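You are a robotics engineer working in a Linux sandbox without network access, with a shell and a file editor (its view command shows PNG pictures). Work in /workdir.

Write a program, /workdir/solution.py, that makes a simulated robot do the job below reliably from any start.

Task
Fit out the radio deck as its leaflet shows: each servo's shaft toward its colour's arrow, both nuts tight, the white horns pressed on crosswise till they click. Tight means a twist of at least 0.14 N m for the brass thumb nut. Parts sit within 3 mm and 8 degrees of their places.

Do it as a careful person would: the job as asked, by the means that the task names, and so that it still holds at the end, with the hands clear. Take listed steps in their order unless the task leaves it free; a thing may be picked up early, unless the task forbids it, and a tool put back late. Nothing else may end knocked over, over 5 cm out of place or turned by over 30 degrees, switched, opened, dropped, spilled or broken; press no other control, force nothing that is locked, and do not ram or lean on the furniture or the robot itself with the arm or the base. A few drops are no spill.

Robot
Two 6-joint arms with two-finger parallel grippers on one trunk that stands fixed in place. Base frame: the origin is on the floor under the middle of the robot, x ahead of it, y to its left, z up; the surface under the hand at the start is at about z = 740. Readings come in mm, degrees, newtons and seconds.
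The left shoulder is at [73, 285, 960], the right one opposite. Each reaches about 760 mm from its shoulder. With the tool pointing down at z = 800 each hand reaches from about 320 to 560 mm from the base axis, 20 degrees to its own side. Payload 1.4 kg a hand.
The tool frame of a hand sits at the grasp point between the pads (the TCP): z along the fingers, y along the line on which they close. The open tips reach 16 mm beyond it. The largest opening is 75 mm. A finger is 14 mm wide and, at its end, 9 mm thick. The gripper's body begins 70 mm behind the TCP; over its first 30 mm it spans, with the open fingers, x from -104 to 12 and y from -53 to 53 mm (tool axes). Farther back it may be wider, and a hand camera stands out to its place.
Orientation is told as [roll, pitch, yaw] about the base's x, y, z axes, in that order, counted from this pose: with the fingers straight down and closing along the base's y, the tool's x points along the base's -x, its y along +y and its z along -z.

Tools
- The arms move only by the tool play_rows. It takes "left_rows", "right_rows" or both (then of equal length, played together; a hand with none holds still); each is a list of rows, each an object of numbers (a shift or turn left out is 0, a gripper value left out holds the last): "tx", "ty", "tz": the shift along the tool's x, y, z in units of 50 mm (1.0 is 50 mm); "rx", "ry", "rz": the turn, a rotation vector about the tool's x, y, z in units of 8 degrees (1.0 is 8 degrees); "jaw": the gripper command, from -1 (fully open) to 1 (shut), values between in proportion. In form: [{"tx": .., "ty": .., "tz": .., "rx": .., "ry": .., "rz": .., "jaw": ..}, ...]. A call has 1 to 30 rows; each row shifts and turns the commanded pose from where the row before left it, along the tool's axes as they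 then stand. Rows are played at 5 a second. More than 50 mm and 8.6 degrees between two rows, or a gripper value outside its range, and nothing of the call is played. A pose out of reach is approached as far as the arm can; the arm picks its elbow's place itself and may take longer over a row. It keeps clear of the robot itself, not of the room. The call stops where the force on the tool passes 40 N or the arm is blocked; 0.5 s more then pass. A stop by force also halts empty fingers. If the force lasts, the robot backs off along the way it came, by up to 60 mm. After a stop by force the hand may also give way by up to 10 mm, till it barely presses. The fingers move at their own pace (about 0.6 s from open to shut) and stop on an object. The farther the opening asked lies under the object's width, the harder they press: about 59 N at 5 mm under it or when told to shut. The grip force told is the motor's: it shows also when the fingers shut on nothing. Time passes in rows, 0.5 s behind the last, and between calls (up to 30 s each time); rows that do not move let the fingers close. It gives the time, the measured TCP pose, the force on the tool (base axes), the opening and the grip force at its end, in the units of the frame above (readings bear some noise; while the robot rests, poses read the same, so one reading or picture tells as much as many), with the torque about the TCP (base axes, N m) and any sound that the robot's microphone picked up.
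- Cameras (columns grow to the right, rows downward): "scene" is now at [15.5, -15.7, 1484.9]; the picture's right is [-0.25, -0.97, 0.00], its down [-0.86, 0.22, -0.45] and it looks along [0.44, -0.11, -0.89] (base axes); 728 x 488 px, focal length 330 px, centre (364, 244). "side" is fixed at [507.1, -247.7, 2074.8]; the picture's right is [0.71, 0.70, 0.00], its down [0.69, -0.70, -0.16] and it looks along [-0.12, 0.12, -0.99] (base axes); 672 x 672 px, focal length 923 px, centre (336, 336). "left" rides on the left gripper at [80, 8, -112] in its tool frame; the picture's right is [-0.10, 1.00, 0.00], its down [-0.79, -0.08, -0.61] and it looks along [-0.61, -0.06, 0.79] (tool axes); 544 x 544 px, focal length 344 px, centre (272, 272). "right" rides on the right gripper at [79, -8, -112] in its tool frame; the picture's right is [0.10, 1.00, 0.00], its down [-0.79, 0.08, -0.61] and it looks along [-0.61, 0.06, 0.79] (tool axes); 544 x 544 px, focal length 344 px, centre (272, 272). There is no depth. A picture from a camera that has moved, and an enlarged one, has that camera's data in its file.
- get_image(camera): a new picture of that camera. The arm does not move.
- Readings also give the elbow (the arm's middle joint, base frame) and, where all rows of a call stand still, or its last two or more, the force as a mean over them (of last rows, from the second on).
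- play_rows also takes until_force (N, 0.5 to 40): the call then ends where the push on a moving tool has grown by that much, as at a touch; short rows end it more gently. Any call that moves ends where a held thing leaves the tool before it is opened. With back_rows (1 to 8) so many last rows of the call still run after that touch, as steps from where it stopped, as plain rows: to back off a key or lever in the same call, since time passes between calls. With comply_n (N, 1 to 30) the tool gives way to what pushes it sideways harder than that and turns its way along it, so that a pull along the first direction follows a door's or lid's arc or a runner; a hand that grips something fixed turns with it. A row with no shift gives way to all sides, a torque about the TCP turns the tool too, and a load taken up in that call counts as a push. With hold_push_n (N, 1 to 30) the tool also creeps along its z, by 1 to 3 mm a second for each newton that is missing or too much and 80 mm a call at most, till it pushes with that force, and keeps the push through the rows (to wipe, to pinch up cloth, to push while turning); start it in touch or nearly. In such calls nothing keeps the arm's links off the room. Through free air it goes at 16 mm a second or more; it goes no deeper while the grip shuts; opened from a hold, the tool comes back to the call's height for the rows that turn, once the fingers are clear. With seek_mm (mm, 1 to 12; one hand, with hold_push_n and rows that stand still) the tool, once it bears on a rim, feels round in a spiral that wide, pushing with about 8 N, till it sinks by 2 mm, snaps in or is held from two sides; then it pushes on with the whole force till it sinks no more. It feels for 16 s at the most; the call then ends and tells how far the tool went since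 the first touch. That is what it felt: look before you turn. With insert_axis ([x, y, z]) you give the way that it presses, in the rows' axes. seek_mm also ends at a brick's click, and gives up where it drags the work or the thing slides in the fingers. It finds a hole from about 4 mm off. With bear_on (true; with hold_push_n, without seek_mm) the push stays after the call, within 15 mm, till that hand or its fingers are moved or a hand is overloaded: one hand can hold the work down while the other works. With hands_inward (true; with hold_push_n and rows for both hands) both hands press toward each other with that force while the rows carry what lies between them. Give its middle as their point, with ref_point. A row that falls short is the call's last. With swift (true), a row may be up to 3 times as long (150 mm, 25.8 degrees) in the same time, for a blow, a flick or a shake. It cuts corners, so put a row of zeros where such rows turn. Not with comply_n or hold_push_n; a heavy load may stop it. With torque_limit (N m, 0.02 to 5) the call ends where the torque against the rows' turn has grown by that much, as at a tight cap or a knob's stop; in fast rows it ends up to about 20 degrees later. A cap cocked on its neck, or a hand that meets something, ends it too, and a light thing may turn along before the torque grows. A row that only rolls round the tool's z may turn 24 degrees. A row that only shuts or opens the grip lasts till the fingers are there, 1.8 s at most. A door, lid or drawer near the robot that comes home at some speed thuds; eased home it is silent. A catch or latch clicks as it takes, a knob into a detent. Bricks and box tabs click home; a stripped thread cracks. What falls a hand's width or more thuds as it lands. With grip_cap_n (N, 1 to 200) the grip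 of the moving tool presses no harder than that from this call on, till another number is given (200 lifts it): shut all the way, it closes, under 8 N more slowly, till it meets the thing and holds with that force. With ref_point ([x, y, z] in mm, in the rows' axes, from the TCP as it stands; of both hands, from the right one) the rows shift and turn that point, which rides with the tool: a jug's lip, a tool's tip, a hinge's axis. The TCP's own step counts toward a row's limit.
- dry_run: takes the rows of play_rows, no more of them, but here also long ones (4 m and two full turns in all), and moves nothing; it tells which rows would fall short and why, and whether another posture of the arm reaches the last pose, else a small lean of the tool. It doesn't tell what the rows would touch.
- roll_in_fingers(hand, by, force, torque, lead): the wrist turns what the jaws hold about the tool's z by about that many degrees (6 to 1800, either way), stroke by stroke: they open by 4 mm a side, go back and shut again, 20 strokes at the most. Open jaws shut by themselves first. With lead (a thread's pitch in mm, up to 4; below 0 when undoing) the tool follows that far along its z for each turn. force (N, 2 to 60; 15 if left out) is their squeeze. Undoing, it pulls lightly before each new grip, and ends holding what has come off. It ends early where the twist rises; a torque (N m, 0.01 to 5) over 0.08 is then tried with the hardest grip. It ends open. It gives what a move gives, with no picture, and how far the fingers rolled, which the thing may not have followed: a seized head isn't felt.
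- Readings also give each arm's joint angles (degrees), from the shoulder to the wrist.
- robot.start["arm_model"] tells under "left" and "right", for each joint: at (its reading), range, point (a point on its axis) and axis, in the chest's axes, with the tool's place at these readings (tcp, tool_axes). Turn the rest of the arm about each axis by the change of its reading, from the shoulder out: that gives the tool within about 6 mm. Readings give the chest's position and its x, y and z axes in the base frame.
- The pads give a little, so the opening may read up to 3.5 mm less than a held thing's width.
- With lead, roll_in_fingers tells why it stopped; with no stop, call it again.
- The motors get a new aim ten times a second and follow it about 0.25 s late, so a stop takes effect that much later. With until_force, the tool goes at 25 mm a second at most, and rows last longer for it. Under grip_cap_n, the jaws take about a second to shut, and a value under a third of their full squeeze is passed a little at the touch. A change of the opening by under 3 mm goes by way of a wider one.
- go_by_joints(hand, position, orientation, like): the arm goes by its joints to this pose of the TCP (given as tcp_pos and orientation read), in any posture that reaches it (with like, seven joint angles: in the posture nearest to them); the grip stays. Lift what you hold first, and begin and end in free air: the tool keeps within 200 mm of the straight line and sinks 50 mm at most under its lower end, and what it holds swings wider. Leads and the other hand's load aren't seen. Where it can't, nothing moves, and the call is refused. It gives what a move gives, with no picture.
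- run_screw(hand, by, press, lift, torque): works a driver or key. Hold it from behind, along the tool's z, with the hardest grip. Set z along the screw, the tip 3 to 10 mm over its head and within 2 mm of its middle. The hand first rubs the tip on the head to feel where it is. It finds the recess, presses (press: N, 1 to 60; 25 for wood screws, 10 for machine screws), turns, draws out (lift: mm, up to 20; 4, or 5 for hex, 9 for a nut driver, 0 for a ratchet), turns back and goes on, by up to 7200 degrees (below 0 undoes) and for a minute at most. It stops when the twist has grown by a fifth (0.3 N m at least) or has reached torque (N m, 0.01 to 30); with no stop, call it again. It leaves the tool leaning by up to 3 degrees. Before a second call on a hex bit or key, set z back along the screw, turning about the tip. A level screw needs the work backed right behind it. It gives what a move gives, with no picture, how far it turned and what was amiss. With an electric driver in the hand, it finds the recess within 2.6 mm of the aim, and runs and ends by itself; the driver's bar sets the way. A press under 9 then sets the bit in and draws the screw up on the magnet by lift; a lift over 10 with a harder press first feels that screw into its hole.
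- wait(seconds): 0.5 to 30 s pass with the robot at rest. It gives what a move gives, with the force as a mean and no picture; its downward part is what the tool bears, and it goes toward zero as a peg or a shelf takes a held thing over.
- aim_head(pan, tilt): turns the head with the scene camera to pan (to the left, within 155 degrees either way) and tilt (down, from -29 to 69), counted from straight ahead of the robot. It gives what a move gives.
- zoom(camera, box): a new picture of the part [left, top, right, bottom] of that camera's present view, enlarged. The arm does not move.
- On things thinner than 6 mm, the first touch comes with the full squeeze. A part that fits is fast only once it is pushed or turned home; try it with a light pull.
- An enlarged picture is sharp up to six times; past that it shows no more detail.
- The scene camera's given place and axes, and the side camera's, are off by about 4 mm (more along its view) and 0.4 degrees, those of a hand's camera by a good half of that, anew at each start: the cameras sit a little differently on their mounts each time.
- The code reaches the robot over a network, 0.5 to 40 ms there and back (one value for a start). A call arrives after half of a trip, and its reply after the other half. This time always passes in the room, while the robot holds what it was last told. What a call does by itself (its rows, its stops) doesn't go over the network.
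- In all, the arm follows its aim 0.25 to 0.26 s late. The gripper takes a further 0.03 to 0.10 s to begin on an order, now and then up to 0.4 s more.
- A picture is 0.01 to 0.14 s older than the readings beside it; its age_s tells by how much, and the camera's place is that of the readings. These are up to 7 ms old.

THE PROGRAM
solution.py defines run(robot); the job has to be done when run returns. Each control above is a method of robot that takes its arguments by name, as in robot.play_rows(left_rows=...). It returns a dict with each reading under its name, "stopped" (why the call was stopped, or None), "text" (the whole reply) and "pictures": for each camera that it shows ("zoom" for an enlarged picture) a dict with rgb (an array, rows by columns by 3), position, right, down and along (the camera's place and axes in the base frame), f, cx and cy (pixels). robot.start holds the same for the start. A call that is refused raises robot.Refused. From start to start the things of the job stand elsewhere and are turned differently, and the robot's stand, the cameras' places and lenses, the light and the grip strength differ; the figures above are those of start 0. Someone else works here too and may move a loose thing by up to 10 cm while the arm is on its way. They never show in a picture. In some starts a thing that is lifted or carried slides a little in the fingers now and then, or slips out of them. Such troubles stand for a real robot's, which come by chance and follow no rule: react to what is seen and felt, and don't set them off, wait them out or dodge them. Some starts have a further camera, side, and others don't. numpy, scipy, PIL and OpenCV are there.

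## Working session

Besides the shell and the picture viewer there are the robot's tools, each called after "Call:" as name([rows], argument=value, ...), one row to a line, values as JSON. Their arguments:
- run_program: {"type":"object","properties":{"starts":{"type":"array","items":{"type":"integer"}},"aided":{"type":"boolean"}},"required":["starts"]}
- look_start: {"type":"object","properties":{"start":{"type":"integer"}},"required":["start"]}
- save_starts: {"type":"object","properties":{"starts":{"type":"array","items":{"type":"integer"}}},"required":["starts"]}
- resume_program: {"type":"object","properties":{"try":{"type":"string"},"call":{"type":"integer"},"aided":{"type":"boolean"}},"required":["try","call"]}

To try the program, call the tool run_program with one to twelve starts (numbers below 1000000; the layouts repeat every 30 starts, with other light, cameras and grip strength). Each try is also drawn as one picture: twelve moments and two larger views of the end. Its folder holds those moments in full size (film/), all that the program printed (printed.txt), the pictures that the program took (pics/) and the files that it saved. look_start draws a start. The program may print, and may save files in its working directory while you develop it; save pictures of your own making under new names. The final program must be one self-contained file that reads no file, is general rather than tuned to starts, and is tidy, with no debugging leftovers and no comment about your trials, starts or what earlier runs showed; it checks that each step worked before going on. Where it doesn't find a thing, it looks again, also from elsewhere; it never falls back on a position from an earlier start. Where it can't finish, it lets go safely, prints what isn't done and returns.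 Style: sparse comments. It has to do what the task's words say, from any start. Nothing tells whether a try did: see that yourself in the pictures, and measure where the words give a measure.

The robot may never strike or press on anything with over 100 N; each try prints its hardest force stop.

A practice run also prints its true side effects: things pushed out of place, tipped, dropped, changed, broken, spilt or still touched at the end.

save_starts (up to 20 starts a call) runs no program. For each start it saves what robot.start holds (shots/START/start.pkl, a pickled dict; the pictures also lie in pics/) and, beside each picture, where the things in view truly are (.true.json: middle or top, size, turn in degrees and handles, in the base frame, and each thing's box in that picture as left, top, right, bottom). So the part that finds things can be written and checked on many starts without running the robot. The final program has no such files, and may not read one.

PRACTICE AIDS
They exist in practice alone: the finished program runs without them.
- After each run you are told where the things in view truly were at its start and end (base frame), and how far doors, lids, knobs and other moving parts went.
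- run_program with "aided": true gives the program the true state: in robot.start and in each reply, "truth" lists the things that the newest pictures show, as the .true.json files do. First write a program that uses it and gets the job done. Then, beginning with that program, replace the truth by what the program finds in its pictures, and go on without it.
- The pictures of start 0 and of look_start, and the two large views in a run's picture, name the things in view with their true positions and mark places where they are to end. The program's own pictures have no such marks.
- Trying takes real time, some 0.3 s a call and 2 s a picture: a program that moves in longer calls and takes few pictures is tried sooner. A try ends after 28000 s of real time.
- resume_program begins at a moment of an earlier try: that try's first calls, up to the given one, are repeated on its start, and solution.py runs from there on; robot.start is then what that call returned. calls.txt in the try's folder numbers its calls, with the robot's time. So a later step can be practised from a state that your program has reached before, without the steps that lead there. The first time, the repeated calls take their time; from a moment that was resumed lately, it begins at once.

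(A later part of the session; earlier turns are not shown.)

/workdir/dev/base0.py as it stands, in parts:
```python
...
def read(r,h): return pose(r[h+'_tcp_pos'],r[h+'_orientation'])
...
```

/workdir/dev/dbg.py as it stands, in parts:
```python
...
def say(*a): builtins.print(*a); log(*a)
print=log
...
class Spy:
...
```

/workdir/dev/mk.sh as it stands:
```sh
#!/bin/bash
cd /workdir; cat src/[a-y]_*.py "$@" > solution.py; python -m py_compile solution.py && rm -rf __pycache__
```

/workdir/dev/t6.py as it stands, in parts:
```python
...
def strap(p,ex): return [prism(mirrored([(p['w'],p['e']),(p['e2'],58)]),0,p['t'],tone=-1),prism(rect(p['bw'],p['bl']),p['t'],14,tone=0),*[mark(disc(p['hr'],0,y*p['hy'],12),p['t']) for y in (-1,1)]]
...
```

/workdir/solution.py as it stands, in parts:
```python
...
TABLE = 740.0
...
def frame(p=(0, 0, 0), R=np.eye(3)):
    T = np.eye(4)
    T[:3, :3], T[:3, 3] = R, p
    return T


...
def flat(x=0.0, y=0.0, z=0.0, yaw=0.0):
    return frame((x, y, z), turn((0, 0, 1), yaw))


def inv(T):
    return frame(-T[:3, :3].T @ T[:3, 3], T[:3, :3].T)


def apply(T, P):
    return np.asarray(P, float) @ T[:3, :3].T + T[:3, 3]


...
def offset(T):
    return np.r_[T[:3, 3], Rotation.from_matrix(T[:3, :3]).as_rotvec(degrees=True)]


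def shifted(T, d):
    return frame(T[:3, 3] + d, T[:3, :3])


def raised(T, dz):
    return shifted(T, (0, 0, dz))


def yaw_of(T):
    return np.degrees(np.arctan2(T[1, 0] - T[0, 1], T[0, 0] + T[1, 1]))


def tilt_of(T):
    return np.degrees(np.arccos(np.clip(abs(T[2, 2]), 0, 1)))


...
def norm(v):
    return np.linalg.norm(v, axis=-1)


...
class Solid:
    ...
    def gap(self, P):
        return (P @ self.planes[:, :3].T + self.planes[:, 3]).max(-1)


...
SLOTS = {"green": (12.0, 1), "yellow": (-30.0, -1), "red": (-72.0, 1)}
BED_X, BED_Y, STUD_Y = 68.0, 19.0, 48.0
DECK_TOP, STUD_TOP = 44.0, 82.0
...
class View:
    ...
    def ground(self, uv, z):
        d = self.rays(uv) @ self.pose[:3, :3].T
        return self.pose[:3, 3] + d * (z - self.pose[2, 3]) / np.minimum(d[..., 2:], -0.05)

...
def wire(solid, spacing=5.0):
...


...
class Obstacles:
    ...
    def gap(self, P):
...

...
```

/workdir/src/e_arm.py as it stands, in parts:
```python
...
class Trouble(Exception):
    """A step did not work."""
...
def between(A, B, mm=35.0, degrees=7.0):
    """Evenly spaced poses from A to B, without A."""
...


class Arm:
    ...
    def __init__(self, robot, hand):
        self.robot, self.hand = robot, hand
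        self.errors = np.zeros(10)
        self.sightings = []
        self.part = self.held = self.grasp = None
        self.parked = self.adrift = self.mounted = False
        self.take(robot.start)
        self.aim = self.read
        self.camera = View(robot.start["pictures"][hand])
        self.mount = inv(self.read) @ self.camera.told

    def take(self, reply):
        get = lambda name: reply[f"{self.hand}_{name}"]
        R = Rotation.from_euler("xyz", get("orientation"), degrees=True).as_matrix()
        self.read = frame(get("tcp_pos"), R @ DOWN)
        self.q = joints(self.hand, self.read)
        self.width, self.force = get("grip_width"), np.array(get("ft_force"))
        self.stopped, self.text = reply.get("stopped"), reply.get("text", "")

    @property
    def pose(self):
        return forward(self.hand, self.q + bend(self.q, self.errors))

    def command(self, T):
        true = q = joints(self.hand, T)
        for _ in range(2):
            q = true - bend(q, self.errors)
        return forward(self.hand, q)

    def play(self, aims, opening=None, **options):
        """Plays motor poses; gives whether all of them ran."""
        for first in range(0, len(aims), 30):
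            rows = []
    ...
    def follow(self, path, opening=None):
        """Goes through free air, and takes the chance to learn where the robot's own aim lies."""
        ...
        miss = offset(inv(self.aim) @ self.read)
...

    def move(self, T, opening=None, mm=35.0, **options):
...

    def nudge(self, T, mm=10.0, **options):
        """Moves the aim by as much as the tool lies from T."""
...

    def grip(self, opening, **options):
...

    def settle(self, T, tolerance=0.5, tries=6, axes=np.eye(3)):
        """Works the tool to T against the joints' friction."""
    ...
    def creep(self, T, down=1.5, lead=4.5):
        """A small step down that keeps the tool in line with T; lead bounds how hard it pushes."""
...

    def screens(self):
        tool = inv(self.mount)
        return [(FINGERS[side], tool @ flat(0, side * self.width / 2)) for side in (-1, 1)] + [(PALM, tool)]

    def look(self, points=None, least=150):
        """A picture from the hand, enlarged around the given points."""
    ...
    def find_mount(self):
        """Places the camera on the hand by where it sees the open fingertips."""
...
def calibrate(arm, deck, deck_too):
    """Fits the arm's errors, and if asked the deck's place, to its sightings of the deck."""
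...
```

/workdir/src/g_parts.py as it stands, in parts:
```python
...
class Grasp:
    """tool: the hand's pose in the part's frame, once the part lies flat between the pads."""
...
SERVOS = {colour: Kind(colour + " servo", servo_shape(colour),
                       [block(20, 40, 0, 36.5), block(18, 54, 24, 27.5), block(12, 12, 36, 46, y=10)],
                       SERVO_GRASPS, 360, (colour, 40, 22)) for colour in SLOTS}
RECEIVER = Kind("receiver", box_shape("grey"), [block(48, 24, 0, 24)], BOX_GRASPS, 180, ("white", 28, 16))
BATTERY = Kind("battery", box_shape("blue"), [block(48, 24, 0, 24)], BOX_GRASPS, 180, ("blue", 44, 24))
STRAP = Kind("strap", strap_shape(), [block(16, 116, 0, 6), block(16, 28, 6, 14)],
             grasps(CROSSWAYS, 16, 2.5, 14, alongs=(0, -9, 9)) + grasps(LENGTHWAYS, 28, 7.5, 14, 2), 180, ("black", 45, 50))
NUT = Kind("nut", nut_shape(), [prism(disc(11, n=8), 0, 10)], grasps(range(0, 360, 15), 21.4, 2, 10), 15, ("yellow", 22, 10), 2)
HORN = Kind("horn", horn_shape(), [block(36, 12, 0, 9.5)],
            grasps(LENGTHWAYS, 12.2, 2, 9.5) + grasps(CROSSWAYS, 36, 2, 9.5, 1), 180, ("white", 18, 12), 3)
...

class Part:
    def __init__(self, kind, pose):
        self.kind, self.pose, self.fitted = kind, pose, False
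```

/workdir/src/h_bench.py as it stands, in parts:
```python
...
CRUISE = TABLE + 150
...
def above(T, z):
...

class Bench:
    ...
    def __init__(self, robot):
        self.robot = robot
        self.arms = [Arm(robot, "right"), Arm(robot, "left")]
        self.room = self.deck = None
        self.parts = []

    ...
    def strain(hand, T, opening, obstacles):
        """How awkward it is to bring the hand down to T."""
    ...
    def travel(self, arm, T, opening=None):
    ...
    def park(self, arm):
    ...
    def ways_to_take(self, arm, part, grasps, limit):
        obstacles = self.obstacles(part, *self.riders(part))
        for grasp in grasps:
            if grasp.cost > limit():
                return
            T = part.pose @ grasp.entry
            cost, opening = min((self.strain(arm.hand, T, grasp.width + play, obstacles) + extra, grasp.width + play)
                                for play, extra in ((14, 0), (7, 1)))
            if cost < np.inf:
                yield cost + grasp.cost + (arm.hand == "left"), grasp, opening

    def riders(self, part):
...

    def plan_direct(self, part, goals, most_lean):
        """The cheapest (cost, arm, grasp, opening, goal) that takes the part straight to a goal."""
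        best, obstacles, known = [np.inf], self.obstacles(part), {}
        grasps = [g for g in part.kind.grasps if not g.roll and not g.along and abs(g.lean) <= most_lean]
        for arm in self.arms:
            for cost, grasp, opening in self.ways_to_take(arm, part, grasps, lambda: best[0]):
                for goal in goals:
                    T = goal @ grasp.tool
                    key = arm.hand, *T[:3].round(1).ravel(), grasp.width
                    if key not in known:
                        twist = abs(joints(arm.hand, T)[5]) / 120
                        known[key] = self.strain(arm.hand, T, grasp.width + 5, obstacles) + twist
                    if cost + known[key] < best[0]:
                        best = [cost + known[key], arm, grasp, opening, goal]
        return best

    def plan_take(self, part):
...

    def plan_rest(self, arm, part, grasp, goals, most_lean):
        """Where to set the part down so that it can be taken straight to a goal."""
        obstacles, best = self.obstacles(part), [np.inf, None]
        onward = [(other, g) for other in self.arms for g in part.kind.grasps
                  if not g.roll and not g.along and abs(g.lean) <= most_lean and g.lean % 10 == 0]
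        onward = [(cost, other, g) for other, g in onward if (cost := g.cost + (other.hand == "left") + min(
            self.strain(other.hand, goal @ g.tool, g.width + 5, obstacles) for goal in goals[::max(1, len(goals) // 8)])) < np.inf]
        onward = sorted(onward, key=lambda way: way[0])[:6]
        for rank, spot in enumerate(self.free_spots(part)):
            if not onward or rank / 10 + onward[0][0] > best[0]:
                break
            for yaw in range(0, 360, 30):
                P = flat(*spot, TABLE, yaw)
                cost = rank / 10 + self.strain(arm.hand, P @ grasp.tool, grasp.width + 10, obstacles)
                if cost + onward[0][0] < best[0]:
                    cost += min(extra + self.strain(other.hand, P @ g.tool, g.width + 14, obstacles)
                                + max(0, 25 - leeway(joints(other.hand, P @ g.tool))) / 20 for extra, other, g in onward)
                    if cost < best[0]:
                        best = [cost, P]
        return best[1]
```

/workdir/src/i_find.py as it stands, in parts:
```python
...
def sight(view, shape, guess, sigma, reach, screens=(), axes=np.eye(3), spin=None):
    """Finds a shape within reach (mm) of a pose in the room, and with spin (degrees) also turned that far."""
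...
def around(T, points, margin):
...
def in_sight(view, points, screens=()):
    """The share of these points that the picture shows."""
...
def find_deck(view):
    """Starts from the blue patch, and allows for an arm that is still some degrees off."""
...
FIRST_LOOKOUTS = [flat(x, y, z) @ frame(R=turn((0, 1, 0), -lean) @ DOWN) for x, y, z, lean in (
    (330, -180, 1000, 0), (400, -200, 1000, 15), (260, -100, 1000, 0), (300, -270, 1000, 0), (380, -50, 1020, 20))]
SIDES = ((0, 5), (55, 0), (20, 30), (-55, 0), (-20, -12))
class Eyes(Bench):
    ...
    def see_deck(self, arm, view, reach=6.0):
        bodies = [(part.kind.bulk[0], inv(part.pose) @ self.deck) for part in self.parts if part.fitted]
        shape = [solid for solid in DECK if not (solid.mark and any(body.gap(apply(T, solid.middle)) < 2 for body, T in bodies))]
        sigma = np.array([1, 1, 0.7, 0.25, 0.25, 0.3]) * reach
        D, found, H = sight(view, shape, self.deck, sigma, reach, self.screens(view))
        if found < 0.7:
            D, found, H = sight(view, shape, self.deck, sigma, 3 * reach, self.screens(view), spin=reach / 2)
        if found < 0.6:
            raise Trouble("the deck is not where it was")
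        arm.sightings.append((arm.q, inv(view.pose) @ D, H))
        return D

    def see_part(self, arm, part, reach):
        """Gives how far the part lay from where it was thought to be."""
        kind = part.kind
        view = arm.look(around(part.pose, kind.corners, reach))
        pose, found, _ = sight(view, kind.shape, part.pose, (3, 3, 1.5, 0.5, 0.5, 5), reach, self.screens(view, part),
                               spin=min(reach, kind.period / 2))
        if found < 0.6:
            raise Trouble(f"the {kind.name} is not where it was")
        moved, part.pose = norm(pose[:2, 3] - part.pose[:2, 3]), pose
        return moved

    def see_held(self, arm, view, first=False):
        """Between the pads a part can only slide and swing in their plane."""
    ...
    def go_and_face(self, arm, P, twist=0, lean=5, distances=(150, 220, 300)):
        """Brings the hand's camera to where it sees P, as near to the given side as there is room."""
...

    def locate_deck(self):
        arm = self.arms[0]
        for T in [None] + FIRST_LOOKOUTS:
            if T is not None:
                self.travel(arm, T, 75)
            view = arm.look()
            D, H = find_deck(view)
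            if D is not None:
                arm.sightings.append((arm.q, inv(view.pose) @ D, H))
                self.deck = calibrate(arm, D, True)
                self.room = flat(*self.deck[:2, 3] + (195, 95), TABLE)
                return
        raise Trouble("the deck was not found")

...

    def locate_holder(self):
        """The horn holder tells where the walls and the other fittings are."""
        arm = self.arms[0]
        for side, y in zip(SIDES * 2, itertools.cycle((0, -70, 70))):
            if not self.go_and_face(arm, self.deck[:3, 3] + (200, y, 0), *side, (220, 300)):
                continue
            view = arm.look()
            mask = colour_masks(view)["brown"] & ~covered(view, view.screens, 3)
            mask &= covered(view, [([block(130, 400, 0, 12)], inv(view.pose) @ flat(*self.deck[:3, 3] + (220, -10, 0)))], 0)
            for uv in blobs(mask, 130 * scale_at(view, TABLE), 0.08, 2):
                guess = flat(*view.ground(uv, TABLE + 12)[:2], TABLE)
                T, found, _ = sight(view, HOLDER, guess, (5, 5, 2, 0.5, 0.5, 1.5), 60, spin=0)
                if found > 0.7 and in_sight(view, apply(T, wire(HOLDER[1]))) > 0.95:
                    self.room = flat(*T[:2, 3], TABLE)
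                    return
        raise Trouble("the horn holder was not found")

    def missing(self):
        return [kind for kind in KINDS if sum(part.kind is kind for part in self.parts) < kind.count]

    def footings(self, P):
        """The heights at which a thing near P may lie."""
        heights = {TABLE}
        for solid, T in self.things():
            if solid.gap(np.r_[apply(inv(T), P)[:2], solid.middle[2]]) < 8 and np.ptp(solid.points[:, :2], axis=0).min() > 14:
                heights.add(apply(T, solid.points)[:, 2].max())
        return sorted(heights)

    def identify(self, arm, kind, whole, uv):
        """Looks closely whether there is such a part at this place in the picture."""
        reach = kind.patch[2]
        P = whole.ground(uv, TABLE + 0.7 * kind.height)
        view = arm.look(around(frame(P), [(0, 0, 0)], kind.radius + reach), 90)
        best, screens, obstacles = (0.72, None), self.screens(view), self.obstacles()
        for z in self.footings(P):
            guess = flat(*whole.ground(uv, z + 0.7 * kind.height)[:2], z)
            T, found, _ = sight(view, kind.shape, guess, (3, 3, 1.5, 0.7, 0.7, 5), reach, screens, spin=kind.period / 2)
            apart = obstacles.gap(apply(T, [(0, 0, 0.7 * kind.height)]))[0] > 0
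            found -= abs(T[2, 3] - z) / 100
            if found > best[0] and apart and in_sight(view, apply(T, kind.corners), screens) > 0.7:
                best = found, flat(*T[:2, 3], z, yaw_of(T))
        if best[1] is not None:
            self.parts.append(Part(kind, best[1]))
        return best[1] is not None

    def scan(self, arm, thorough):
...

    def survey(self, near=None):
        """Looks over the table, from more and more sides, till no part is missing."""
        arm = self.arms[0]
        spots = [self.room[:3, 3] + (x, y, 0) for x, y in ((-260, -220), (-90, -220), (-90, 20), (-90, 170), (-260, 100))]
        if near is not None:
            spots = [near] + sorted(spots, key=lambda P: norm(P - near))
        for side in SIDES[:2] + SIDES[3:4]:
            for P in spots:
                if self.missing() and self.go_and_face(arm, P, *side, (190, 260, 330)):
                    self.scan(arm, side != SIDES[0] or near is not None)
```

```bash
cd /workdir; python - <<'E'
s=open('src/i_find.py').read()
s=s.replace('''        if found < 0.7:
            D, found, H = sight(view, shape, self.deck, sigma, 3 * reach, self.screens(view), spin=reach / 2)
''','''        if found < 0.7:
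            D, found, H = sight(view, shape, self.deck, 2 * sigma, 3 * reach, self.screens(view), spin=reach)
''')
old=s[s.index('    def locate_deck'):s.index('    def locate_holder')]
new='''    def spot_deck(self, arm):
        view = arm.look()
        D, H = find_deck(view)
        if D is not None:
            arm.sightings.append((arm.q, inv(view.pose) @ D, H))
            self.deck = calibrate(arm, D if self.deck is None else self.deck, arm is self.arms[0])
        return D is not None

    def locate_deck(self):
        arm = self.arms[0]
        for T in [None] + FIRST_LOOKOUTS:
            if T is not None:
                self.travel(arm, T, 75)
            if self.spot_deck(arm):
                self.room = flat(*self.deck[:2, 3] + (195, 95), TABLE)
                return
        raise Trouble("the deck was not found")

    def learn(self, arm):
        """Looks at the deck from several sides, to learn how far the arm lies from its readings."""
        if arm.mounted and len(arm.sightings) >= 3:
            return
        for side in SIDES:
            if self.go_and_face(arm, apply(self.deck, (0, 0, DECK_TOP)), *side):
                arm.mounted = arm.mounted or arm.find_mount()
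                try:
                    self.see_deck(arm, arm.look(), 16 if len(arm.sightings) < 2 else 8)
                    self.deck = calibrate(arm, self.deck, arm is self.arms[0] and not self.parts)
                except Trouble:
                    self.spot_deck(arm)
        if len(arm.sightings) < 2:
            raise Trouble(f"the {arm.hand} hand's camera does not find the deck")

'''
s=s.replace(old,new)
s=s.replace('''        if found < 0.6:
            raise Trouble(f"the {kind.name} is not where it was")
        moved, part.pose = norm(pose[:2, 3] - part.pose[:2, 3]), pose
        return moved
''','''        if found < 0.6:
            self.forget(part)
            raise Trouble(f"the {kind.name} is not where it was")
        moved, part.pose = norm(pose[:2, 3] - part.pose[:2, 3]), flat(*pose[:2, 3], part.pose[2, 3], yaw_of(pose))
        return moved
''').replace("(3, 3, 1.5, 0.5, 0.5, 5), reach, self.screens(view, part)","(3, 3, 1, 0.5, 0.5, 5), reach, self.screens(view, part)")
s=s.replace('''    def missing(self):''','''    def forget(self, part):
        self.parts.remove(part)
        self.hint = np.r_[part.pose[:2, 3], TABLE]

    def missing(self):''')
s=s.replace('''    def footings(self, P):''','''    def footings(self, P, margin):''').replace("solid.middle[2]]) < 8 and","solid.middle[2]]) < margin and")
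old=s[s.index("        for z in self.footings(P):"):s.index("        if best[1] is not None:")]
new='''        for z in self.footings(P, 15):
            guess = flat(*whole.ground(uv, z + 0.7 * kind.height)[:2], z)
            T, found, _ = sight(view, kind.shape, guess, (3, 3, 1.5, 0.7, 0.7, 5), reach, screens, spin=kind.period / 2)
            found -= abs(T[2, 3] - z) / 100 + 0.1 * (z != self.footings(T[:3, 3], 0)[-1])
            T = flat(*T[:2, 3], z, yaw_of(T))
            overlap = -obstacles.gap(apply(raised(T, 1), np.vstack([wire(solid, 3) for solid in kind.bulk]))).min()
            found -= max(0, overlap) / 25
            if found > best[0] and in_sight(view, apply(T, kind.corners), screens) > 0.7:
                best = found, T
'''
s=s.replace(old,new)
s=s.replace('''    def survey(self, near=None):''','''    def survey(self):''').replace('''        if near is not None:
            spots = [near] + sorted(spots, key=lambda P: norm(P - near))''','''        if self.hint is not None:
            spots = [self.hint] + sorted(spots, key=lambda P: norm(P - self.hint))''').replace("or near is not None)","or self.hint is not None)")
open('src/i_find.py','w').write(s)

s=open('src/e_arm.py').read()
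s=s.replace('''        self.width, self.force = get("grip_width"), np.array(get("ft_force"))
        self.stopped, self.text = reply.get("stopped"), reply.get("text", "")
''','''        self.width, self.twist = get("grip_width"), get("wrist_torque")[2]
        self.stopped = reply.get("stopped")
        self.heard += [line for line in reply.get("text", "").split("\\n") if line.startswith("heard")]
''').replace("self.sightings = []","self.sightings, self.heard = [], []")
s=s.replace('''    def screens(self):''','''    def lower(self, T, lead=6.0):
        """Creeps down to T, or till the tool rests on something; gives the height that is left."""
        for _ in range(25):
            height = self.pose[2, 3] - T[2, 3]
            if height < 0.7:
                break
            if self.lead > lead - 0.3:
                self.relax()
                break
            self.creep(T, np.clip(height, 1.2, 2.5), lead)
        return self.pose[2, 3] - T[2, 3]

    def relax(self):
        self.play(between(self.aim, raised(self.read, -1)))

    def screens(self):''')
s=s.replace('''    def command(self, T):''','''    @property
    def lead(self):
        """How far the aim lies under the tool: about 2 N for each mm."""
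        return self.read[2, 3] - self.aim[2, 3]

    def command(self, T):''')
open('src/e_arm.py','w').write(s)

s=open('src/g_parts.py').read()
s=s[:s.index('class Part')]+'''class Part:
    def __init__(self, kind, pose):
        self.kind, self.pose, self.fitted = kind, pose, False
        self.failed = []


class Place:
    """pose: in the deck's frame. A part meets the rim that high above it, and is surely in that deep under the rim."""

    def __init__(self, name, kind, pose, rim, deep):
        self.name, self.kind, self.pose, self.rim, self.deep = name, kind, pose, rim, deep
        self.part, self.done = None, False


def places():
    """In the leaflet's order."""
    return [*(Place(f"{colour} servo", SERVOS[colour], flat(x, 0, DECK_TOP - 25.3, 90 - 90 * side), 25.3, 3.5)
              for colour, (x, side) in SLOTS.items()),
            Place("receiver", RECEIVER, flat(BED_X, BED_Y, DECK_TOP), 6, 3.5),
            Place("battery", BATTERY, flat(BED_X, -BED_Y, DECK_TOP), 6, 3.5),
            Place("strap", STRAP, flat(BED_X, 0, DECK_TOP + 24), 14, 3.5),
            *(Place(f"nut by the {name}", NUT, flat(BED_X, side * STUD_Y, DECK_TOP + 30), 8, 1.5)
              for name, side in (("receiver", 1), ("battery", -1))),
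            *(Place(f"horn on the {colour} servo", HORN, flat(x, 10 * side, DECK_TOP + 13.8), 7, 2.5)
              for colour, (x, side) in SLOTS.items())]
'''
open('src/g_parts.py','w').write(s)

s=open('src/h_bench.py').read()
s=s.replace("self.room = self.deck = None","self.room = self.deck = self.hint = None")
s=s.replace('''            if cost < np.inf:
                yield cost + grasp.cost + (arm.hand == "left"), grasp, opening''','''            if cost < np.inf:
                cost += sum(3 / (1 + norm(offset(inv(grasp.entry) @ other.entry)) / 10) for other in part.failed)
                yield cost + grasp.cost + (arm.hand == "left"), grasp, opening''')
s=s.replace("def plan_direct(self, part, goals, most_lean)","def plan_direct(self, part, goals)").replace(" and not g.along and abs(g.lean) <= most_lean]"," and not g.along]")
s=s.replace("def plan_rest(self, arm, part, grasp, goals, most_lean)","def plan_rest(self, arm, part, grasp, goals)").replace(" and abs(g.lean) <= most_lean and g.lean"," and g.lean")
s=s.replace('"""Where to set the part down so that it can be taken straight to a goal."""','"""The cheapest (cost, pose) to set the part down so that it can be taken straight to a goal."""').replace("        return best[1]\n","        return best\n")
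open('src/h_bench.py','w').write(s)
E
cat > src/j_hands.py <<'E'


# ---------------------------------------------------------------- taking and bringing

class Hands(Eyes):
    def take(self, part, arm, grasp, opening):
        self.learn(arm)
        rise = part.kind.height + 8
        self.travel(arm, raised(part.pose @ grasp.entry, rise + 12), opening)
        if self.see_part(arm, part, 14) > 10:
            raise Trouble(f"the {part.kind.name} has moved")
        arm.move(raised(part.pose @ grasp.entry, rise), mm=6)
        if self.see_part(arm, part, 6) > 3:
            raise Trouble(f"the {part.kind.name} has moved")
        part.failed.append(grasp)
        T = part.pose @ grasp.entry
        arm.nudge(raised(T, 6), 6)
        if arm.lower(T) > 5:
            raise Trouble(f"the fingers do not get down beside the {part.kind.name}")
        print('  at', offset(inv(T) @ arm.pose))
        arm.grip(0, grip_cap_n=200)
        if not -4 < arm.width - grasp.width < 2:
            raise Trouble(f"the fingers did not close on the {part.kind.name}")
        arm.part, arm.held, arm.grasp = part, inv(grasp.tool), grasp
        arm.follow(between(arm.pose, raised(T, 25), 9))
        self.see_held(arm, self.look_at_held(arm), first=True)
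        print('  held', arm.width, offset(grasp.tool @ arm.held))
        part.failed = []

    @staticmethod
    def look_at_held(arm):
        return arm.look(around(arm.pose @ arm.held, arm.part.kind.corners, 4))

    def let_go(self, arm, play=6, rise=40):
        arm.relax()
        arm.grip(arm.width + 1.5 + play)
        arm.part = None
        arm.follow(between(arm.pose, raised(arm.pose, rise), 12))

    def set_down(self, arm, pose):
        part = arm.part
        self.travel(arm, raised(pose @ inv(arm.held), 15))
        self.see_held(arm, self.look_at_held(arm))
        T = pose @ inv(arm.held)
        arm.nudge(raised(T, 5), 5)
        arm.lower(raised(T, -3))
        now = arm.pose @ arm.held
        part.pose = flat(*now[:2, 3], pose[2, 3], yaw_of(now))
        self.let_go(arm, 10)

    def align(self, arm, goal):
        """Brings the held part to a goal given in the deck's frame; gives the deck's pose as seen from there."""
        for attempt in range(4):
            arm.part.pose = arm.pose @ arm.held
            view = arm.look(around(self.deck @ goal, [(0, 0, -5), (0, 0, 25)], 45))
            self.see_held(arm, view)
            D = self.see_deck(arm, view, 4.0)
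            miss = offset(inv(D @ goal) @ arm.part.pose)
            print('  miss', miss)
            if norm(miss[:2]) < 1.6 and norm(miss[3:]) < 1.5 or attempt == 3:
                return D
            T = D @ goal @ inv(arm.held)
            arm.nudge(T)
            arm.settle(T, 0.8, 2)

    @staticmethod
    def enter(arm, T, rim, deep):
        """Lowers the tool toward T till it is that deep under the rim; gives False if it lands on the rim."""
        for _ in range(24):
            height, aside = arm.pose[2, 3] - T[2, 3], norm(arm.pose[:2, 3] - T[:2, 3])
            print('    enter', offset(inv(T @ arm.held) @ arm.pose @ arm.held), arm.aim[:3, 3] - arm.read[:3, 3])
            if height < rim - deep:
                return True
            pushing = arm.lead > 4.2
            wait = aside > 0.7 and rim + 0.8 < height < rim + 3.5
            arm.creep(T, 0.0 if wait else 1.2 if height < rim + 5 else 2.0, 5.0)
            if pushing and not wait and arm.pose[2, 3] - T[2, 3] > height - 0.2 and arm.lead > 4.8:
                break
        return False

    def insert(self, arm, goal, rim, deep):
        """Sets the held part into its place, trying a little to each side; gives the place as seen."""
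        self.travel(arm, raised(self.deck @ goal @ inv(arm.held), rim + 8))
        for attempt in range(12):
            if attempt % 2 == 0:
                seat = self.align(arm, raised(goal, rim + 4)) @ goal
            radius = 0.7 * np.sqrt(max(0, attempt - 1))
            T = shifted(seat @ inv(arm.held), (radius * np.cos(2.4 * attempt), radius * np.sin(2.4 * attempt), 0))
            if self.enter(arm, T, rim, deep):
                return seat
            arm.move(raised(T, rim + 5), mm=4)
        raise Trouble(f"the {arm.part.kind.name} does not go in")

    @staticmethod
    def press(arm, seat, most, till=lambda: False):
        """Pushes the held part on down the way it has entered, with a lead of so many mm at most; gives its height."""
        height = lambda: (arm.pose @ arm.held)[2, 3] - seat[2, 3]
        arm.play(between(arm.aim, raised(arm.read, -height() - 1), 3))
        while arm.lead < most and not till() and height() > -3 and arm.play([raised(arm.aim, -2.5)]):
            print('    press', offset(inv(seat) @ arm.pose @ arm.held), arm.lead)
        return height()

    def see_fitted(self, arm, place, view=None, height=0.0):
        """Gives how the part lies from its place, by what one picture shows of both."""
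        part, goal = place.part, place.pose
        view = view or arm.look(around(self.deck @ goal, place.kind.corners, 35))
        seat = self.see_deck(arm, view, 4.0) @ goal
        guess = seat @ flat(z=height, yaw=yaw_of(inv(seat) @ part.pose) // place.kind.period * 0)
        sigma = (0.4, 0.4, 3, 1, 1, 1) if place.kind is NUT else (1.5, 1.5, 1.5, 1.5, 1.5, 3)
        pose, found, _ = sight(view, place.kind.shape, guess, sigma, 3.5, self.screens(view, part))
        print('  fitted', place.name, found, offset(inv(seat) @ pose))
        return (offset(inv(seat) @ pose) if found > 0.6 else None), seat
E
cat > src/k_job.py <<'E'


# ---------------------------------------------------------------- the job

NUT_OPENING, NUT_SQUEEZE, TIGHT = 36.0, 40.0, 0.3


class Job(Hands):
    def __init__(self, robot):
        super().__init__(robot)
        self.places = places()

    def goals(self, kind):
        """The poses that the next part of this kind may end in."""
        place = next(place for place in self.places if place.kind is kind and place.part is None)
        return [self.deck @ place.pose @ flat(yaw=yaw) for yaw in range(0, 360, kind.period)]

    def plan_relay(self, part):
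        """The cheapest (cost, way to take, pose) to bring a part to where it is handy."""
        cost, *way = self.plan_take(part)
        if cost == np.inf:
            return np.inf, None, None
        more, pose = self.plan_rest(way[0], part, way[1], self.goals(part.kind))
        return cost + more, way, pose

    def relay(self, part, way, pose):
        print('== relay', part.kind.name, way[0].hand, way[1].width, way[1].lean, way[1].roll, offset(pose))
        self.take(part, *way)
        self.set_down(way[0], pose)

    def make_room(self, part, cost):
        """Moves a neighbour away if that makes the part much easier to take."""
        for other in sorted(self.parts, key=lambda other: norm(other.pose[:3, 3] - part.pose[:3, 3]))[1:4]:
            if other.fitted or norm(other.pose[:3, 3] - part.pose[:3, 3]) > 130:
                continue
            self.parts.remove(other)
            without = self.plan_take(part)[0]
            self.parts.append(other)
            if other in self.riders(part) or without < cost - 8:
                more, way, pose = self.plan_relay(other)
                if more < np.inf:
                    self.relay(other, way, pose)
                    return True
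        return False

    def fetch(self, kind):
        """Gets such a part into a hand, held so that it can go to its place; gives the arm and the goal."""
        for _ in range(8):
            self.survey()
            loose = [part for part in self.parts if part.kind is kind and not part.fitted]
            if not loose:
                raise Trouble(f"no {kind.name} was found")
            (cost, *way), part = min(((self.plan_direct(part, self.goals(kind)), part) for part in loose),
                                     key=lambda plan: plan[0][0])
            print('== plan', kind.name, cost, way and (way[0].hand, way[1].width, way[1].lean, way[2]))
            if self.riders(part) and self.make_room(part, 0):
                continue
            if cost > 5:
                (more, first, pose), other = min(((self.plan_relay(part), part) for part in loose), key=lambda plan: plan[0][0])
                print('== by relay', more)
                if min(cost, more) > 12 and self.make_room(other, self.plan_take(other)[0]):
                    continue
                if more + 2 < cost:
                    self.relay(other, first, pose)
                    continue
            if cost == np.inf:
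                raise Trouble(f"the {kind.name} cannot be reached")
            self.take(part, *way[:3])
            return way[0], inv(self.deck) @ way[3]
        raise Trouble(f"the {kind.name} could not be brought to hand")

    def fit(self, place):
        arm, goal = self.fetch(place.kind)
        seat = self.insert(arm, goal, place.rim, place.deep)
        part, arm.heard = arm.part, []
        if place.kind is NUT:
            self.start_nut(arm, seat)
        elif place.kind is HORN:
            self.press(arm, seat, 14, lambda: arm.heard)
        elif self.press(arm, seat, 5, lambda: (arm.pose @ arm.held)[2, 3] < seat[2, 3] + 0.7) > 3:
            raise Trouble(f"the {place.name} sticks")
        place.part, part.fitted, part.pose = part, True, self.deck @ goal
        self.let_go(arm, 13 if place.kind is NUT else 6, 25)
        if place.kind is not NUT:
            self.check(arm, place)
            place.done = place.kind is not HORN or bool(arm.heard)

    def check(self, arm, place):
        miss, _ = self.see_fitted(arm, place)
        if miss is None or norm(miss[:3]) > 2.7 or norm(miss[3:]) > 6:
            self.unfit(place)
            raise Trouble(f"the {place.name} does not sit in its place")

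    def unfit(self, place):
        self.forget(place.part)
        place.part, place.done = None, False

    def start_nut(self, arm, seat):
        """Presses the nut on its stud and turns it as far as the hold allows."""
        obstacles = self.obstacles(arm.part)
        path = [raised(seat, 3.5) @ flat(yaw=-yaw) @ inv(arm.held) for yaw in np.arange(0, 230, 7.5)]
        path = list(itertools.takewhile(lambda T: self.strain(arm.hand, T, NUT_OPENING, obstacles) < 3, path))
        arm.play([arm.command(T) for T in path], torque_limit=0.2)

    def plan_strokes(self, nut):
        """The arm and the hand's poses about the nut that give the longest stroke."""
        obstacles, best = self.obstacles(nut), (0, None, None)
        for arm, lean in itertools.product(self.arms, (0, 10, 20, -10, 30, 40)):
            handicap = 1 + abs(lean) / 30 + (arm.hand == "left") / 2
            if 32 / handicap > best[0]:
                ring = [flat(yaw=-yaw) @ Grasp(0, 21.4, 3, 10, lean=lean).tool for yaw in np.arange(0, 360, 7.5)]
                free = [self.strain(arm.hand, flat(*nut.pose[:3, 3]) @ T, NUT_OPENING, obstacles) < 1.5 for T in ring]
                for _, run in itertools.groupby(zip(free * 2, ring * 2), key=lambda pair: pair[0]):
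                    stroke = [T for ok, T in run if ok]
                    if len(stroke) > 2 and len(stroke) / handicap > best[0]:
                        best = len(stroke) / handicap, arm, stroke
        if best[1] is None:
            raise Trouble("no hand can turn the nut")
        return best[1:]

    def screw(self, place, tight):
        """Runs a nut down stroke by stroke: till it is tight, or else till it nearly touches the strap."""
        if place.part is None:
            self.fit(place)
        arm, stroke = self.plan_strokes(place.part)
        print('== strokes', arm.hand, len(stroke), tilt_of(stroke[0]))
        self.learn(arm)
        nut, height, resists = flat(*place.part.pose[:3, 3]), place.height, place.done
        self.travel(arm, raised(nut @ stroke[0], 20), NUT_OPENING)
        for count in range(8 + 500 // len(stroke)):
            miss, seat = self.see_fitted(arm, place, height=height)
            if miss is None or norm(miss[:2]) > 2.5:
                self.unfit(place)
                raise Trouble(f"the {place.name} is not on its stud")
            place.height = height = miss[2]
            if not tight and height < 1.1:
                break
            nut = flat(*apply(seat, miss[:3]))
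            if count == 0:
                arm.nudge(nut @ stroke[0], 5)
            arm.settle(nut @ stroke[0], 1.0, 3)
            arm.grip(0, grip_cap_n=NUT_SQUEEZE)
            if abs(arm.width - 20.5) > 2.5:
                raise Trouble(f"the fingers did not close on the {place.name}")
            if resists:
                place.done = self.wrench(arm, nut) and height < 2
                resists = False
            else:
                resists = not arm.play([arm.command(nut @ T) for T in stroke], torque_limit=0.2)
            print('  stroke', resists, arm.twist, arm.heard)
            arm.play(between(arm.aim, arm.read))
            arm.grip(NUT_OPENING)
            if place.done:
                break
            at = int(np.argmin([norm(offset(inv(nut @ T) @ arm.pose)[3:]) for T in stroke]))
            arm.follow([nut @ T for T in stroke[at::-1]])
        else:
            raise Trouble(f"the {place.name} does not come tight")
        arm.follow(between(arm.pose, raised(arm.pose, 30), 12))

    @staticmethod
    def wrench(arm, nut):
        """Turns the held nut on slowly; gives whether its twist grew to tight."""
        twists = []
        for _ in range(12):
            arm.play([nut @ flat(yaw=-1.5) @ inv(nut) @ arm.aim])
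            twists.append(arm.twist)
            if min(twists[-2:]) > TIGHT:
                break
        print('  wrench', twists)
        return min(twists[-2:]) > 0.7 * TIGHT

    def recover(self):
        """Brings the hands up, and whatever they hold back to the table."""
        for arm in self.arms:
            if arm.parked:
                continue
            if arm.part is None:
                arm.grip(min(75, arm.width + 8))
            arm.move(above(arm.pose, CRUISE), mm=15)
            part = arm.part
            if part is not None and arm.width > 4:
                cost, pose = self.plan_rest(arm, part, arm.grasp, self.goals(part.kind))
                self.set_down(arm, pose)
            elif part is not None:
                part.pose, arm.part = arm.pose @ arm.held, None
                self.forget(part)

    def persist(self, action, *arguments):
        for tries_left in range(5, -1, -1):
            try:
                return action(*arguments)
            except Trouble as trouble:
                print('TROUBLE', trouble)
                self.recover()
                if not tries_left:
                    raise

    def work(self):
        self.persist(self.locate_deck)
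        self.persist(self.learn, self.arms[0])
        self.persist(self.locate_holder)
        for place in self.places[:6]:
            self.persist(self.fit, place)
        first, second = self.places[6:8]
        # One nut alone would lever the strap up, so the first waits just above it.
        for place, tight in ((first, False), (second, True), (first, True), (second, True)):
            self.persist(self.screw, place, tight)
        for place in self.places[8:]:
            self.persist(self.fit, place)


def run(robot):
    job = Job(robot)
    try:
        job.work()
    except Trouble as trouble:
        print("Stopped:", trouble)
    for arm in job.arms:
        job.park(arm)
    undone = [place.name for place in job.places if not place.done]
    print("Not done: " + ", ".join(undone) if undone else "The radio deck is fitted out.")
E
sed -i 's/self.part, self.done = None, False/self.part, self.done, self.height = None, False, rim - 3/' src/g_parts.py
sed -i 's/guess = seat @ flat(z=height, yaw=.*/guess = raised(seat, height)/' src/j_hands.py
cat > dev/go.py <<'E'
_run=run
def run(robot):
    t=time.time()
    try: _run(Spy(robot))
    except Exception: say(traceback.format_exc()[-700:])
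    L=open('log.txt').read().split('\n')
    builtins.print('t',int(time.time()-t),'|'.join(l for l in L if 'TROUBLE' in l or 'Stopped' in l or 'done' in l or 'fitted out' in l)[-500:])
E
dev/mk.sh dev/dbg.py dev/go.py; python -c "
import sys; sys.path.insert(0,'dev'); from dv import *; print(len(places()))"; python -m pyflakes solution.py 2>&1 | head
```

```text
11
python3.13: No module named pyflakes
```

Call:
run_program(starts=[1,2,7,16])

```text
start 1: the program ran to its end; ended at 116 s after 134 calls; force stops 0; side effects: none; picture: runs/021_start1/film.png
truly, at the start (base frame, mm): plywood deck middle [319.0, -169.0, 781.0], turned -86.0 degrees; red servo middle [451.0, -207.0, 763.0], turned 32.0 degrees; yellow servo middle [476.0, -61.0, 763.0], turned 78.0 degrees; green servo middle [429.0, 91.0, 763.0], turned -8.0 degrees; blue radio battery middle [273.0, -376.0, 752.0], turned -85.0 degrees; grey receiver middle [547.0, -354.0, 752.0], turned -57.0 degrees; black clamp strap middle [493.0, -274.0, 747.0], turned -88.0 degrees; white servo horn middle [471.0, 9.0, 745.0], turned 126.0 degrees; white servo horn middle [429.0, -145.0, 745.0], turned 59.0 degrees; white servo horn middle [319.0, -339.0, 745.0], turned -70.0 degrees; brass thumb nut middle [219.0, -335.0, 745.0], turned -37.0 degrees; brass thumb nut middle [449.0, -374.0, 745.0], turned 65.0 degrees; red nose cone middle [350.0, 240.0, 871.0], turned -90.0 degrees; broken black propeller middle [350.0, 250.0, 843.0], turned -90.0 degrees; horn holder middle [540.0, -100.0, 748.0], turned -90.0 degrees; orange propeller middle [515.0, 230.0, 771.0], turned -90.0 degrees
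truly, at the end (base frame, mm): plywood deck middle [319.0, -169.0, 781.0], turned -86.0 degrees; red servo middle [451.0, -207.0, 763.0], turned 32.0 degrees; yellow servo middle [476.0, -61.0, 763.0], turned 78.0 degrees; green servo middle [429.0, 91.0, 763.0], turned -8.0 degrees; blue radio battery middle [273.0, -376.0, 752.0], turned -85.0 degrees; grey receiver middle [547.0, -354.0, 752.0], turned -57.0 degrees; black clamp strap middle [493.0, -274.0, 747.0], turned -88.0 degrees; white servo horn middle [471.0, 9.0, 745.0], turned 126.0 degrees; white servo horn middle [429.0, -145.0, 745.0], turned 59.0 degrees; white servo horn middle [319.0, -339.0, 745.0], turned -70.0 degrees; brass thumb nut middle [219.0, -335.0, 745.0], turned -37.0 degrees; brass thumb nut middle [449.0, -374.0, 745.0], turned 65.0 degrees; red nose cone middle [350.0, 240.0, 871.0], turned -90.0 degrees; broken black propeller middle [350.0, 250.0, 843.0], turned -90.0 degrees; orange propeller middle [515.0, 230.0, 771.0], turned -90.0 degrees; propeller holder middle [515.0, 230.0, 759.0], turned -90.0 degrees
t 193 s not find the deck|80 TROUBLE the left hand's camera does not find the deck|97 TROUBLE the left hand's camera does not find the deck|114 TROUBLE the left hand's camera does not find the deck|131 TROUBLE the left hand's camera does not find the deck|133 Stopped: the left hand's camera does not find the deck|134 Not done: green servo, yellow servo, red servo, receiver, battery, strap, nut by the receiver, nut by the battery, horn on the green servo, horn on the yellow servo, horn on the red servo

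start 2: the program ran to its end; ended at 1516 s after 1219 calls; force stops 0; side effects: none; picture: runs/021_start2/film.png
truly, at the start (base frame, mm): plywood deck middle [325.0, -170.0, 781.0], turned -90.0 degrees; red servo middle [347.0, 59.0, 763.0], turned 114.0 degrees; yellow servo middle [338.0, 126.0, 763.0], turned -152.0 degrees; green servo middle [480.0, -37.0, 763.0], turned 160.0 degrees; blue radio battery middle [515.0, -293.0, 752.0], turned 71.0 degrees; grey receiver middle [323.0, -331.0, 752.0], turned -20.0 degrees; black clamp strap middle [426.0, -360.0, 747.0], turned 169.0 degrees; white servo horn middle [535.0, 92.0, 745.0], turned 16.0 degrees; white servo horn middle [454.0, -200.0, 745.0], turned 43.0 degrees; white servo horn middle [390.0, -20.0, 745.0], turned 162.0 degrees; brass thumb nut middle [246.0, -346.0, 745.0], turned -125.0 degrees; brass thumb nut middle [446.0, -140.0, 745.0], turned -19.0 degrees; red nose cone middle [350.0, 240.0, 871.0], turned -90.0 degrees; broken black propeller middle [350.0, 250.0, 843.0], turned -90.0 degrees; horn holder middle [540.0, -100.0, 748.0], turned -90.0 degrees; orange propeller middle [515.0, 230.0, 771.0], turned -90.0 degrees
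truly, at the end (base frame, mm): plywood deck middle [325.0, -170.0, 781.0], turned -90.0 degrees; red servo middle [326.0, -98.0, 781.0], turned -90.0 degrees; yellow servo middle [325.0, -140.0, 781.0], turned 90.0 degrees; green servo middle [325.0, -182.0, 781.0], turned -90.0 degrees; blue radio battery middle [307.0, -238.0, 796.0], turned 90.0 degrees; grey receiver middle [345.0, -238.0, 796.0], turned 90.0 degrees; black clamp strap middle [325.0, -239.0, 815.0], turned 90.0 degrees; white servo horn middle [336.0, -98.0, 804.0], turned -90.0 degrees; white servo horn middle [335.0, -182.0, 804.0], turned 90.0 degrees; white servo horn middle [315.0, -140.0, 804.0], turned 91.0 degrees; brass thumb nut middle [277.0, -238.0, 819.0], turned 56.0 degrees; brass thumb nut middle [373.0, -238.0, 819.0], turned 60.0 degrees; red nose cone middle [350.0, 240.0, 871.0], turned -90.0 degrees; broken black propeller middle [350.0, 250.0, 843.0], turned -90.0 degrees; orange propeller middle [515.0, 230.0, 771.0], turned -90.0 degrees; horn holder middle [540.0, -100.0, 748.0], turned -90.0 degrees
t 1577 46 TROUBLE the fingers do not get down beside the green servo|78 TROUBLE the fingers do not get down beside the green servo|156 TROUBLE the green servo sticks|245 TROUBLE the yellow servo sticks|513 TROUBLE the nut is not where it was|943 TROUBLE the nut by the receiver does not come tight|1168 TROUBLE the horn is not in the fingers as it was|1219 The radio deck is fitted out.

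start 7: the program ran to its end; ended at 1062 s after 769 calls; force stops 0; side effects: horn is still touched; picture: runs/021_start7/film.png
truly, at the start (base frame, mm): plywood deck middle [325.0, -170.0, 781.0], turned -90.0 degrees; red servo middle [477.0, -144.0, 763.0], turned -179.0 degrees; yellow servo middle [464.0, 67.0, 763.0], turned -122.0 degrees; green servo middle [454.0, -17.0, 763.0], turned -77.0 degrees; blue radio battery middle [233.0, -366.0, 752.0], turned -77.0 degrees; grey receiver middle [306.0, -381.0, 752.0], turned 49.0 degrees; black clamp strap middle [494.0, -253.0, 747.0], turned -44.0 degrees; white servo horn middle [475.0, -386.0, 745.0], turned -83.0 degrees; white servo horn middle [405.0, 131.0, 745.0], turned 89.0 degrees; white servo horn middle [471.0, -337.0, 745.0], turned 159.0 degrees; brass thumb nut middle [231.0, -270.0, 745.0], turned 13.0 degrees; brass thumb nut middle [397.0, -347.0, 745.0], turned 40.0 degrees; red nose cone middle [350.0, 240.0, 871.0], turned -90.0 degrees; broken black propeller middle [350.0, 250.0, 843.0], turned -90.0 degrees; horn holder middle [540.0, -100.0, 748.0], turned -90.0 degrees; orange propeller middle [515.0, 230.0, 771.0], turned -90.0 degrees
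truly, at the end (base frame, mm): plywood deck middle [325.0, -170.0, 781.0], turned -90.0 degrees; red servo middle [324.0, -98.0, 781.0], turned -90.0 degrees; yellow servo middle [326.0, -141.0, 781.0], turned 90.0 degrees; green servo middle [324.0, -182.0, 781.0], turned -90.0 degrees; blue radio battery middle [307.0, -238.0, 796.0], turned -90.0 degrees; grey receiver middle [345.0, -239.0, 796.0], turned 90.0 degrees; black clamp strap middle [326.0, -238.0, 815.0], turned -90.0 degrees; white servo horn middle [397.0, -116.0, 877.0], turned 161.0 degrees; white servo horn middle [316.0, -141.0, 804.0], turned -92.0 degrees; white servo horn middle [334.0, -182.0, 804.0], turned 91.0 degrees; brass thumb nut middle [277.0, -238.0, 819.0], turned -12.0 degrees; brass thumb nut middle [373.0, -238.0, 819.0], turned 97.0 degrees; horn holder middle [540.0, -100.0, 748.0], turned -90.0 degrees; radio deck leaflet middle [677.0, -197.0, 873.0], turned -88.0 degrees; red nose cone middle [350.0, 240.0, 871.0], turned -90.0 degrees; broken black propeller middle [350.0, 250.0, 843.0], turned -90.0 degrees
 self.aim[:3, :3] @ turn(spin, 0.6))])
    ~~~~~~~~~^^^^^^^^^^^^^^^^^^^^^^^^^^^^^^^^^^^^^^^^^^^^^^^^^^^^^^^^^^^^^^^^^^^^^^^^^^^
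  File "solution.py", line 493, in play
    self.take(self.robot.play_rows(**{f"{self.hand}_rows": rows}, **options))
              ~~~~~~~~~~~~~~~~~~~~^^^^^^^^^^^^^^^^^^^^^^^^^^^^^^^^^^^^^^^^^^
  File "solution.py", line 1543, in call
    CALLS[0]+=1; r=getattr(s.r,name)(**k)
                   ~~~~~~~~~~~~~~~~~^^^^^
    return self._answer()
           ~~~~~~~~~~~~^^
Refused: row 1 steps farther than a row can; nothing moved

t 1147 90 TROUBLE the fingers did not close on the yellow servo|724 TROUBLE the horn is not in the fingers as it was|744 TROUBLE the fingers do not get down beside the horn|752 TROUBLE the fingers do not get down beside the horn

start 16: the program ran to its end; ended at 256 s after 215 calls; force stops 0; side effects: radio battery is still touched; picture: runs/021_start16/film.png
truly, at the start (base frame, mm): plywood deck middle [318.0, -162.0, 781.0], turned -83.0 degrees; red servo middle [434.0, -139.0, 763.0], turned 163.0 degrees; yellow servo middle [354.0, 111.0, 763.0], turned -39.0 degrees; green servo middle [457.0, -263.0, 763.0], turned -66.0 degrees; blue radio battery middle [296.0, -404.0, 752.0], turned -96.0 degrees; grey receiver middle [371.0, -397.0, 752.0], turned -128.0 degrees; black clamp strap middle [549.0, -278.0, 747.0], turned -178.0 degrees; white servo horn middle [291.0, 54.0, 745.0], turned -43.0 degrees; white servo horn middle [444.0, 12.0, 745.0], turned -175.0 degrees; white servo horn middle [382.0, -327.0, 745.0], turned -72.0 degrees; brass thumb nut middle [319.0, -322.0, 745.0], turned -49.0 degrees; brass thumb nut middle [518.0, 27.0, 745.0], turned -28.0 degrees; red nose cone middle [350.0, 240.0, 871.0], turned -90.0 degrees; broken black propeller middle [350.0, 250.0, 843.0], turned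 -90.0 degrees; horn holder middle [540.0, -100.0, 748.0], turned -90.0 degrees; orange propeller middle [515.0, 230.0, 771.0], turned -90.0 degrees
truly, at the end (base frame, mm): plywood deck middle [318.0, -162.0, 781.0], turned -83.0 degrees; red servo middle [309.0, -90.0, 781.0], turned -83.0 degrees; yellow servo middle [314.0, -132.0, 781.0], turned 98.0 degrees; green servo middle [319.0, -173.0, 781.0], turned -83.0 degrees; blue radio battery middle [280.0, -279.0, 1014.0], turned -93.0 degrees; grey receiver middle [345.0, -226.0, 796.0], turned 98.0 degrees; black clamp strap middle [549.0, -278.0, 747.0], turned -178.0 degrees; white servo horn middle [291.0, 54.0, 745.0], turned -43.0 degrees; white servo horn middle [444.0, 12.0, 745.0], turned -175.0 degrees; white servo horn middle [382.0, -327.0, 745.0], turned -72.0 degrees; brass thumb nut middle [319.0, -322.0, 745.0], turned -49.0 degrees; brass thumb nut middle [518.0, 27.0, 745.0], turned -28.0 degrees; red nose cone middle [350.0, 240.0, 871.0], turned -90.0 degrees; broken black propeller middle [350.0, 250.0, 843.0], turned -90.0 degrees; horn holder middle [540.0, -100.0, 748.0], turned -90.0 degrees; orange propeller middle [515.0, 230.0, 771.0], turned -90.0 degrees
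t 323 211 TROUBLE the battery is not in the fingers as it was|214 Stopped: the battery is not in the fingers as it was|215 Not done: battery, strap, nut by the receiver, nut by the battery, horn on the green servo, horn on the yellow servo, horn on the red servo
```

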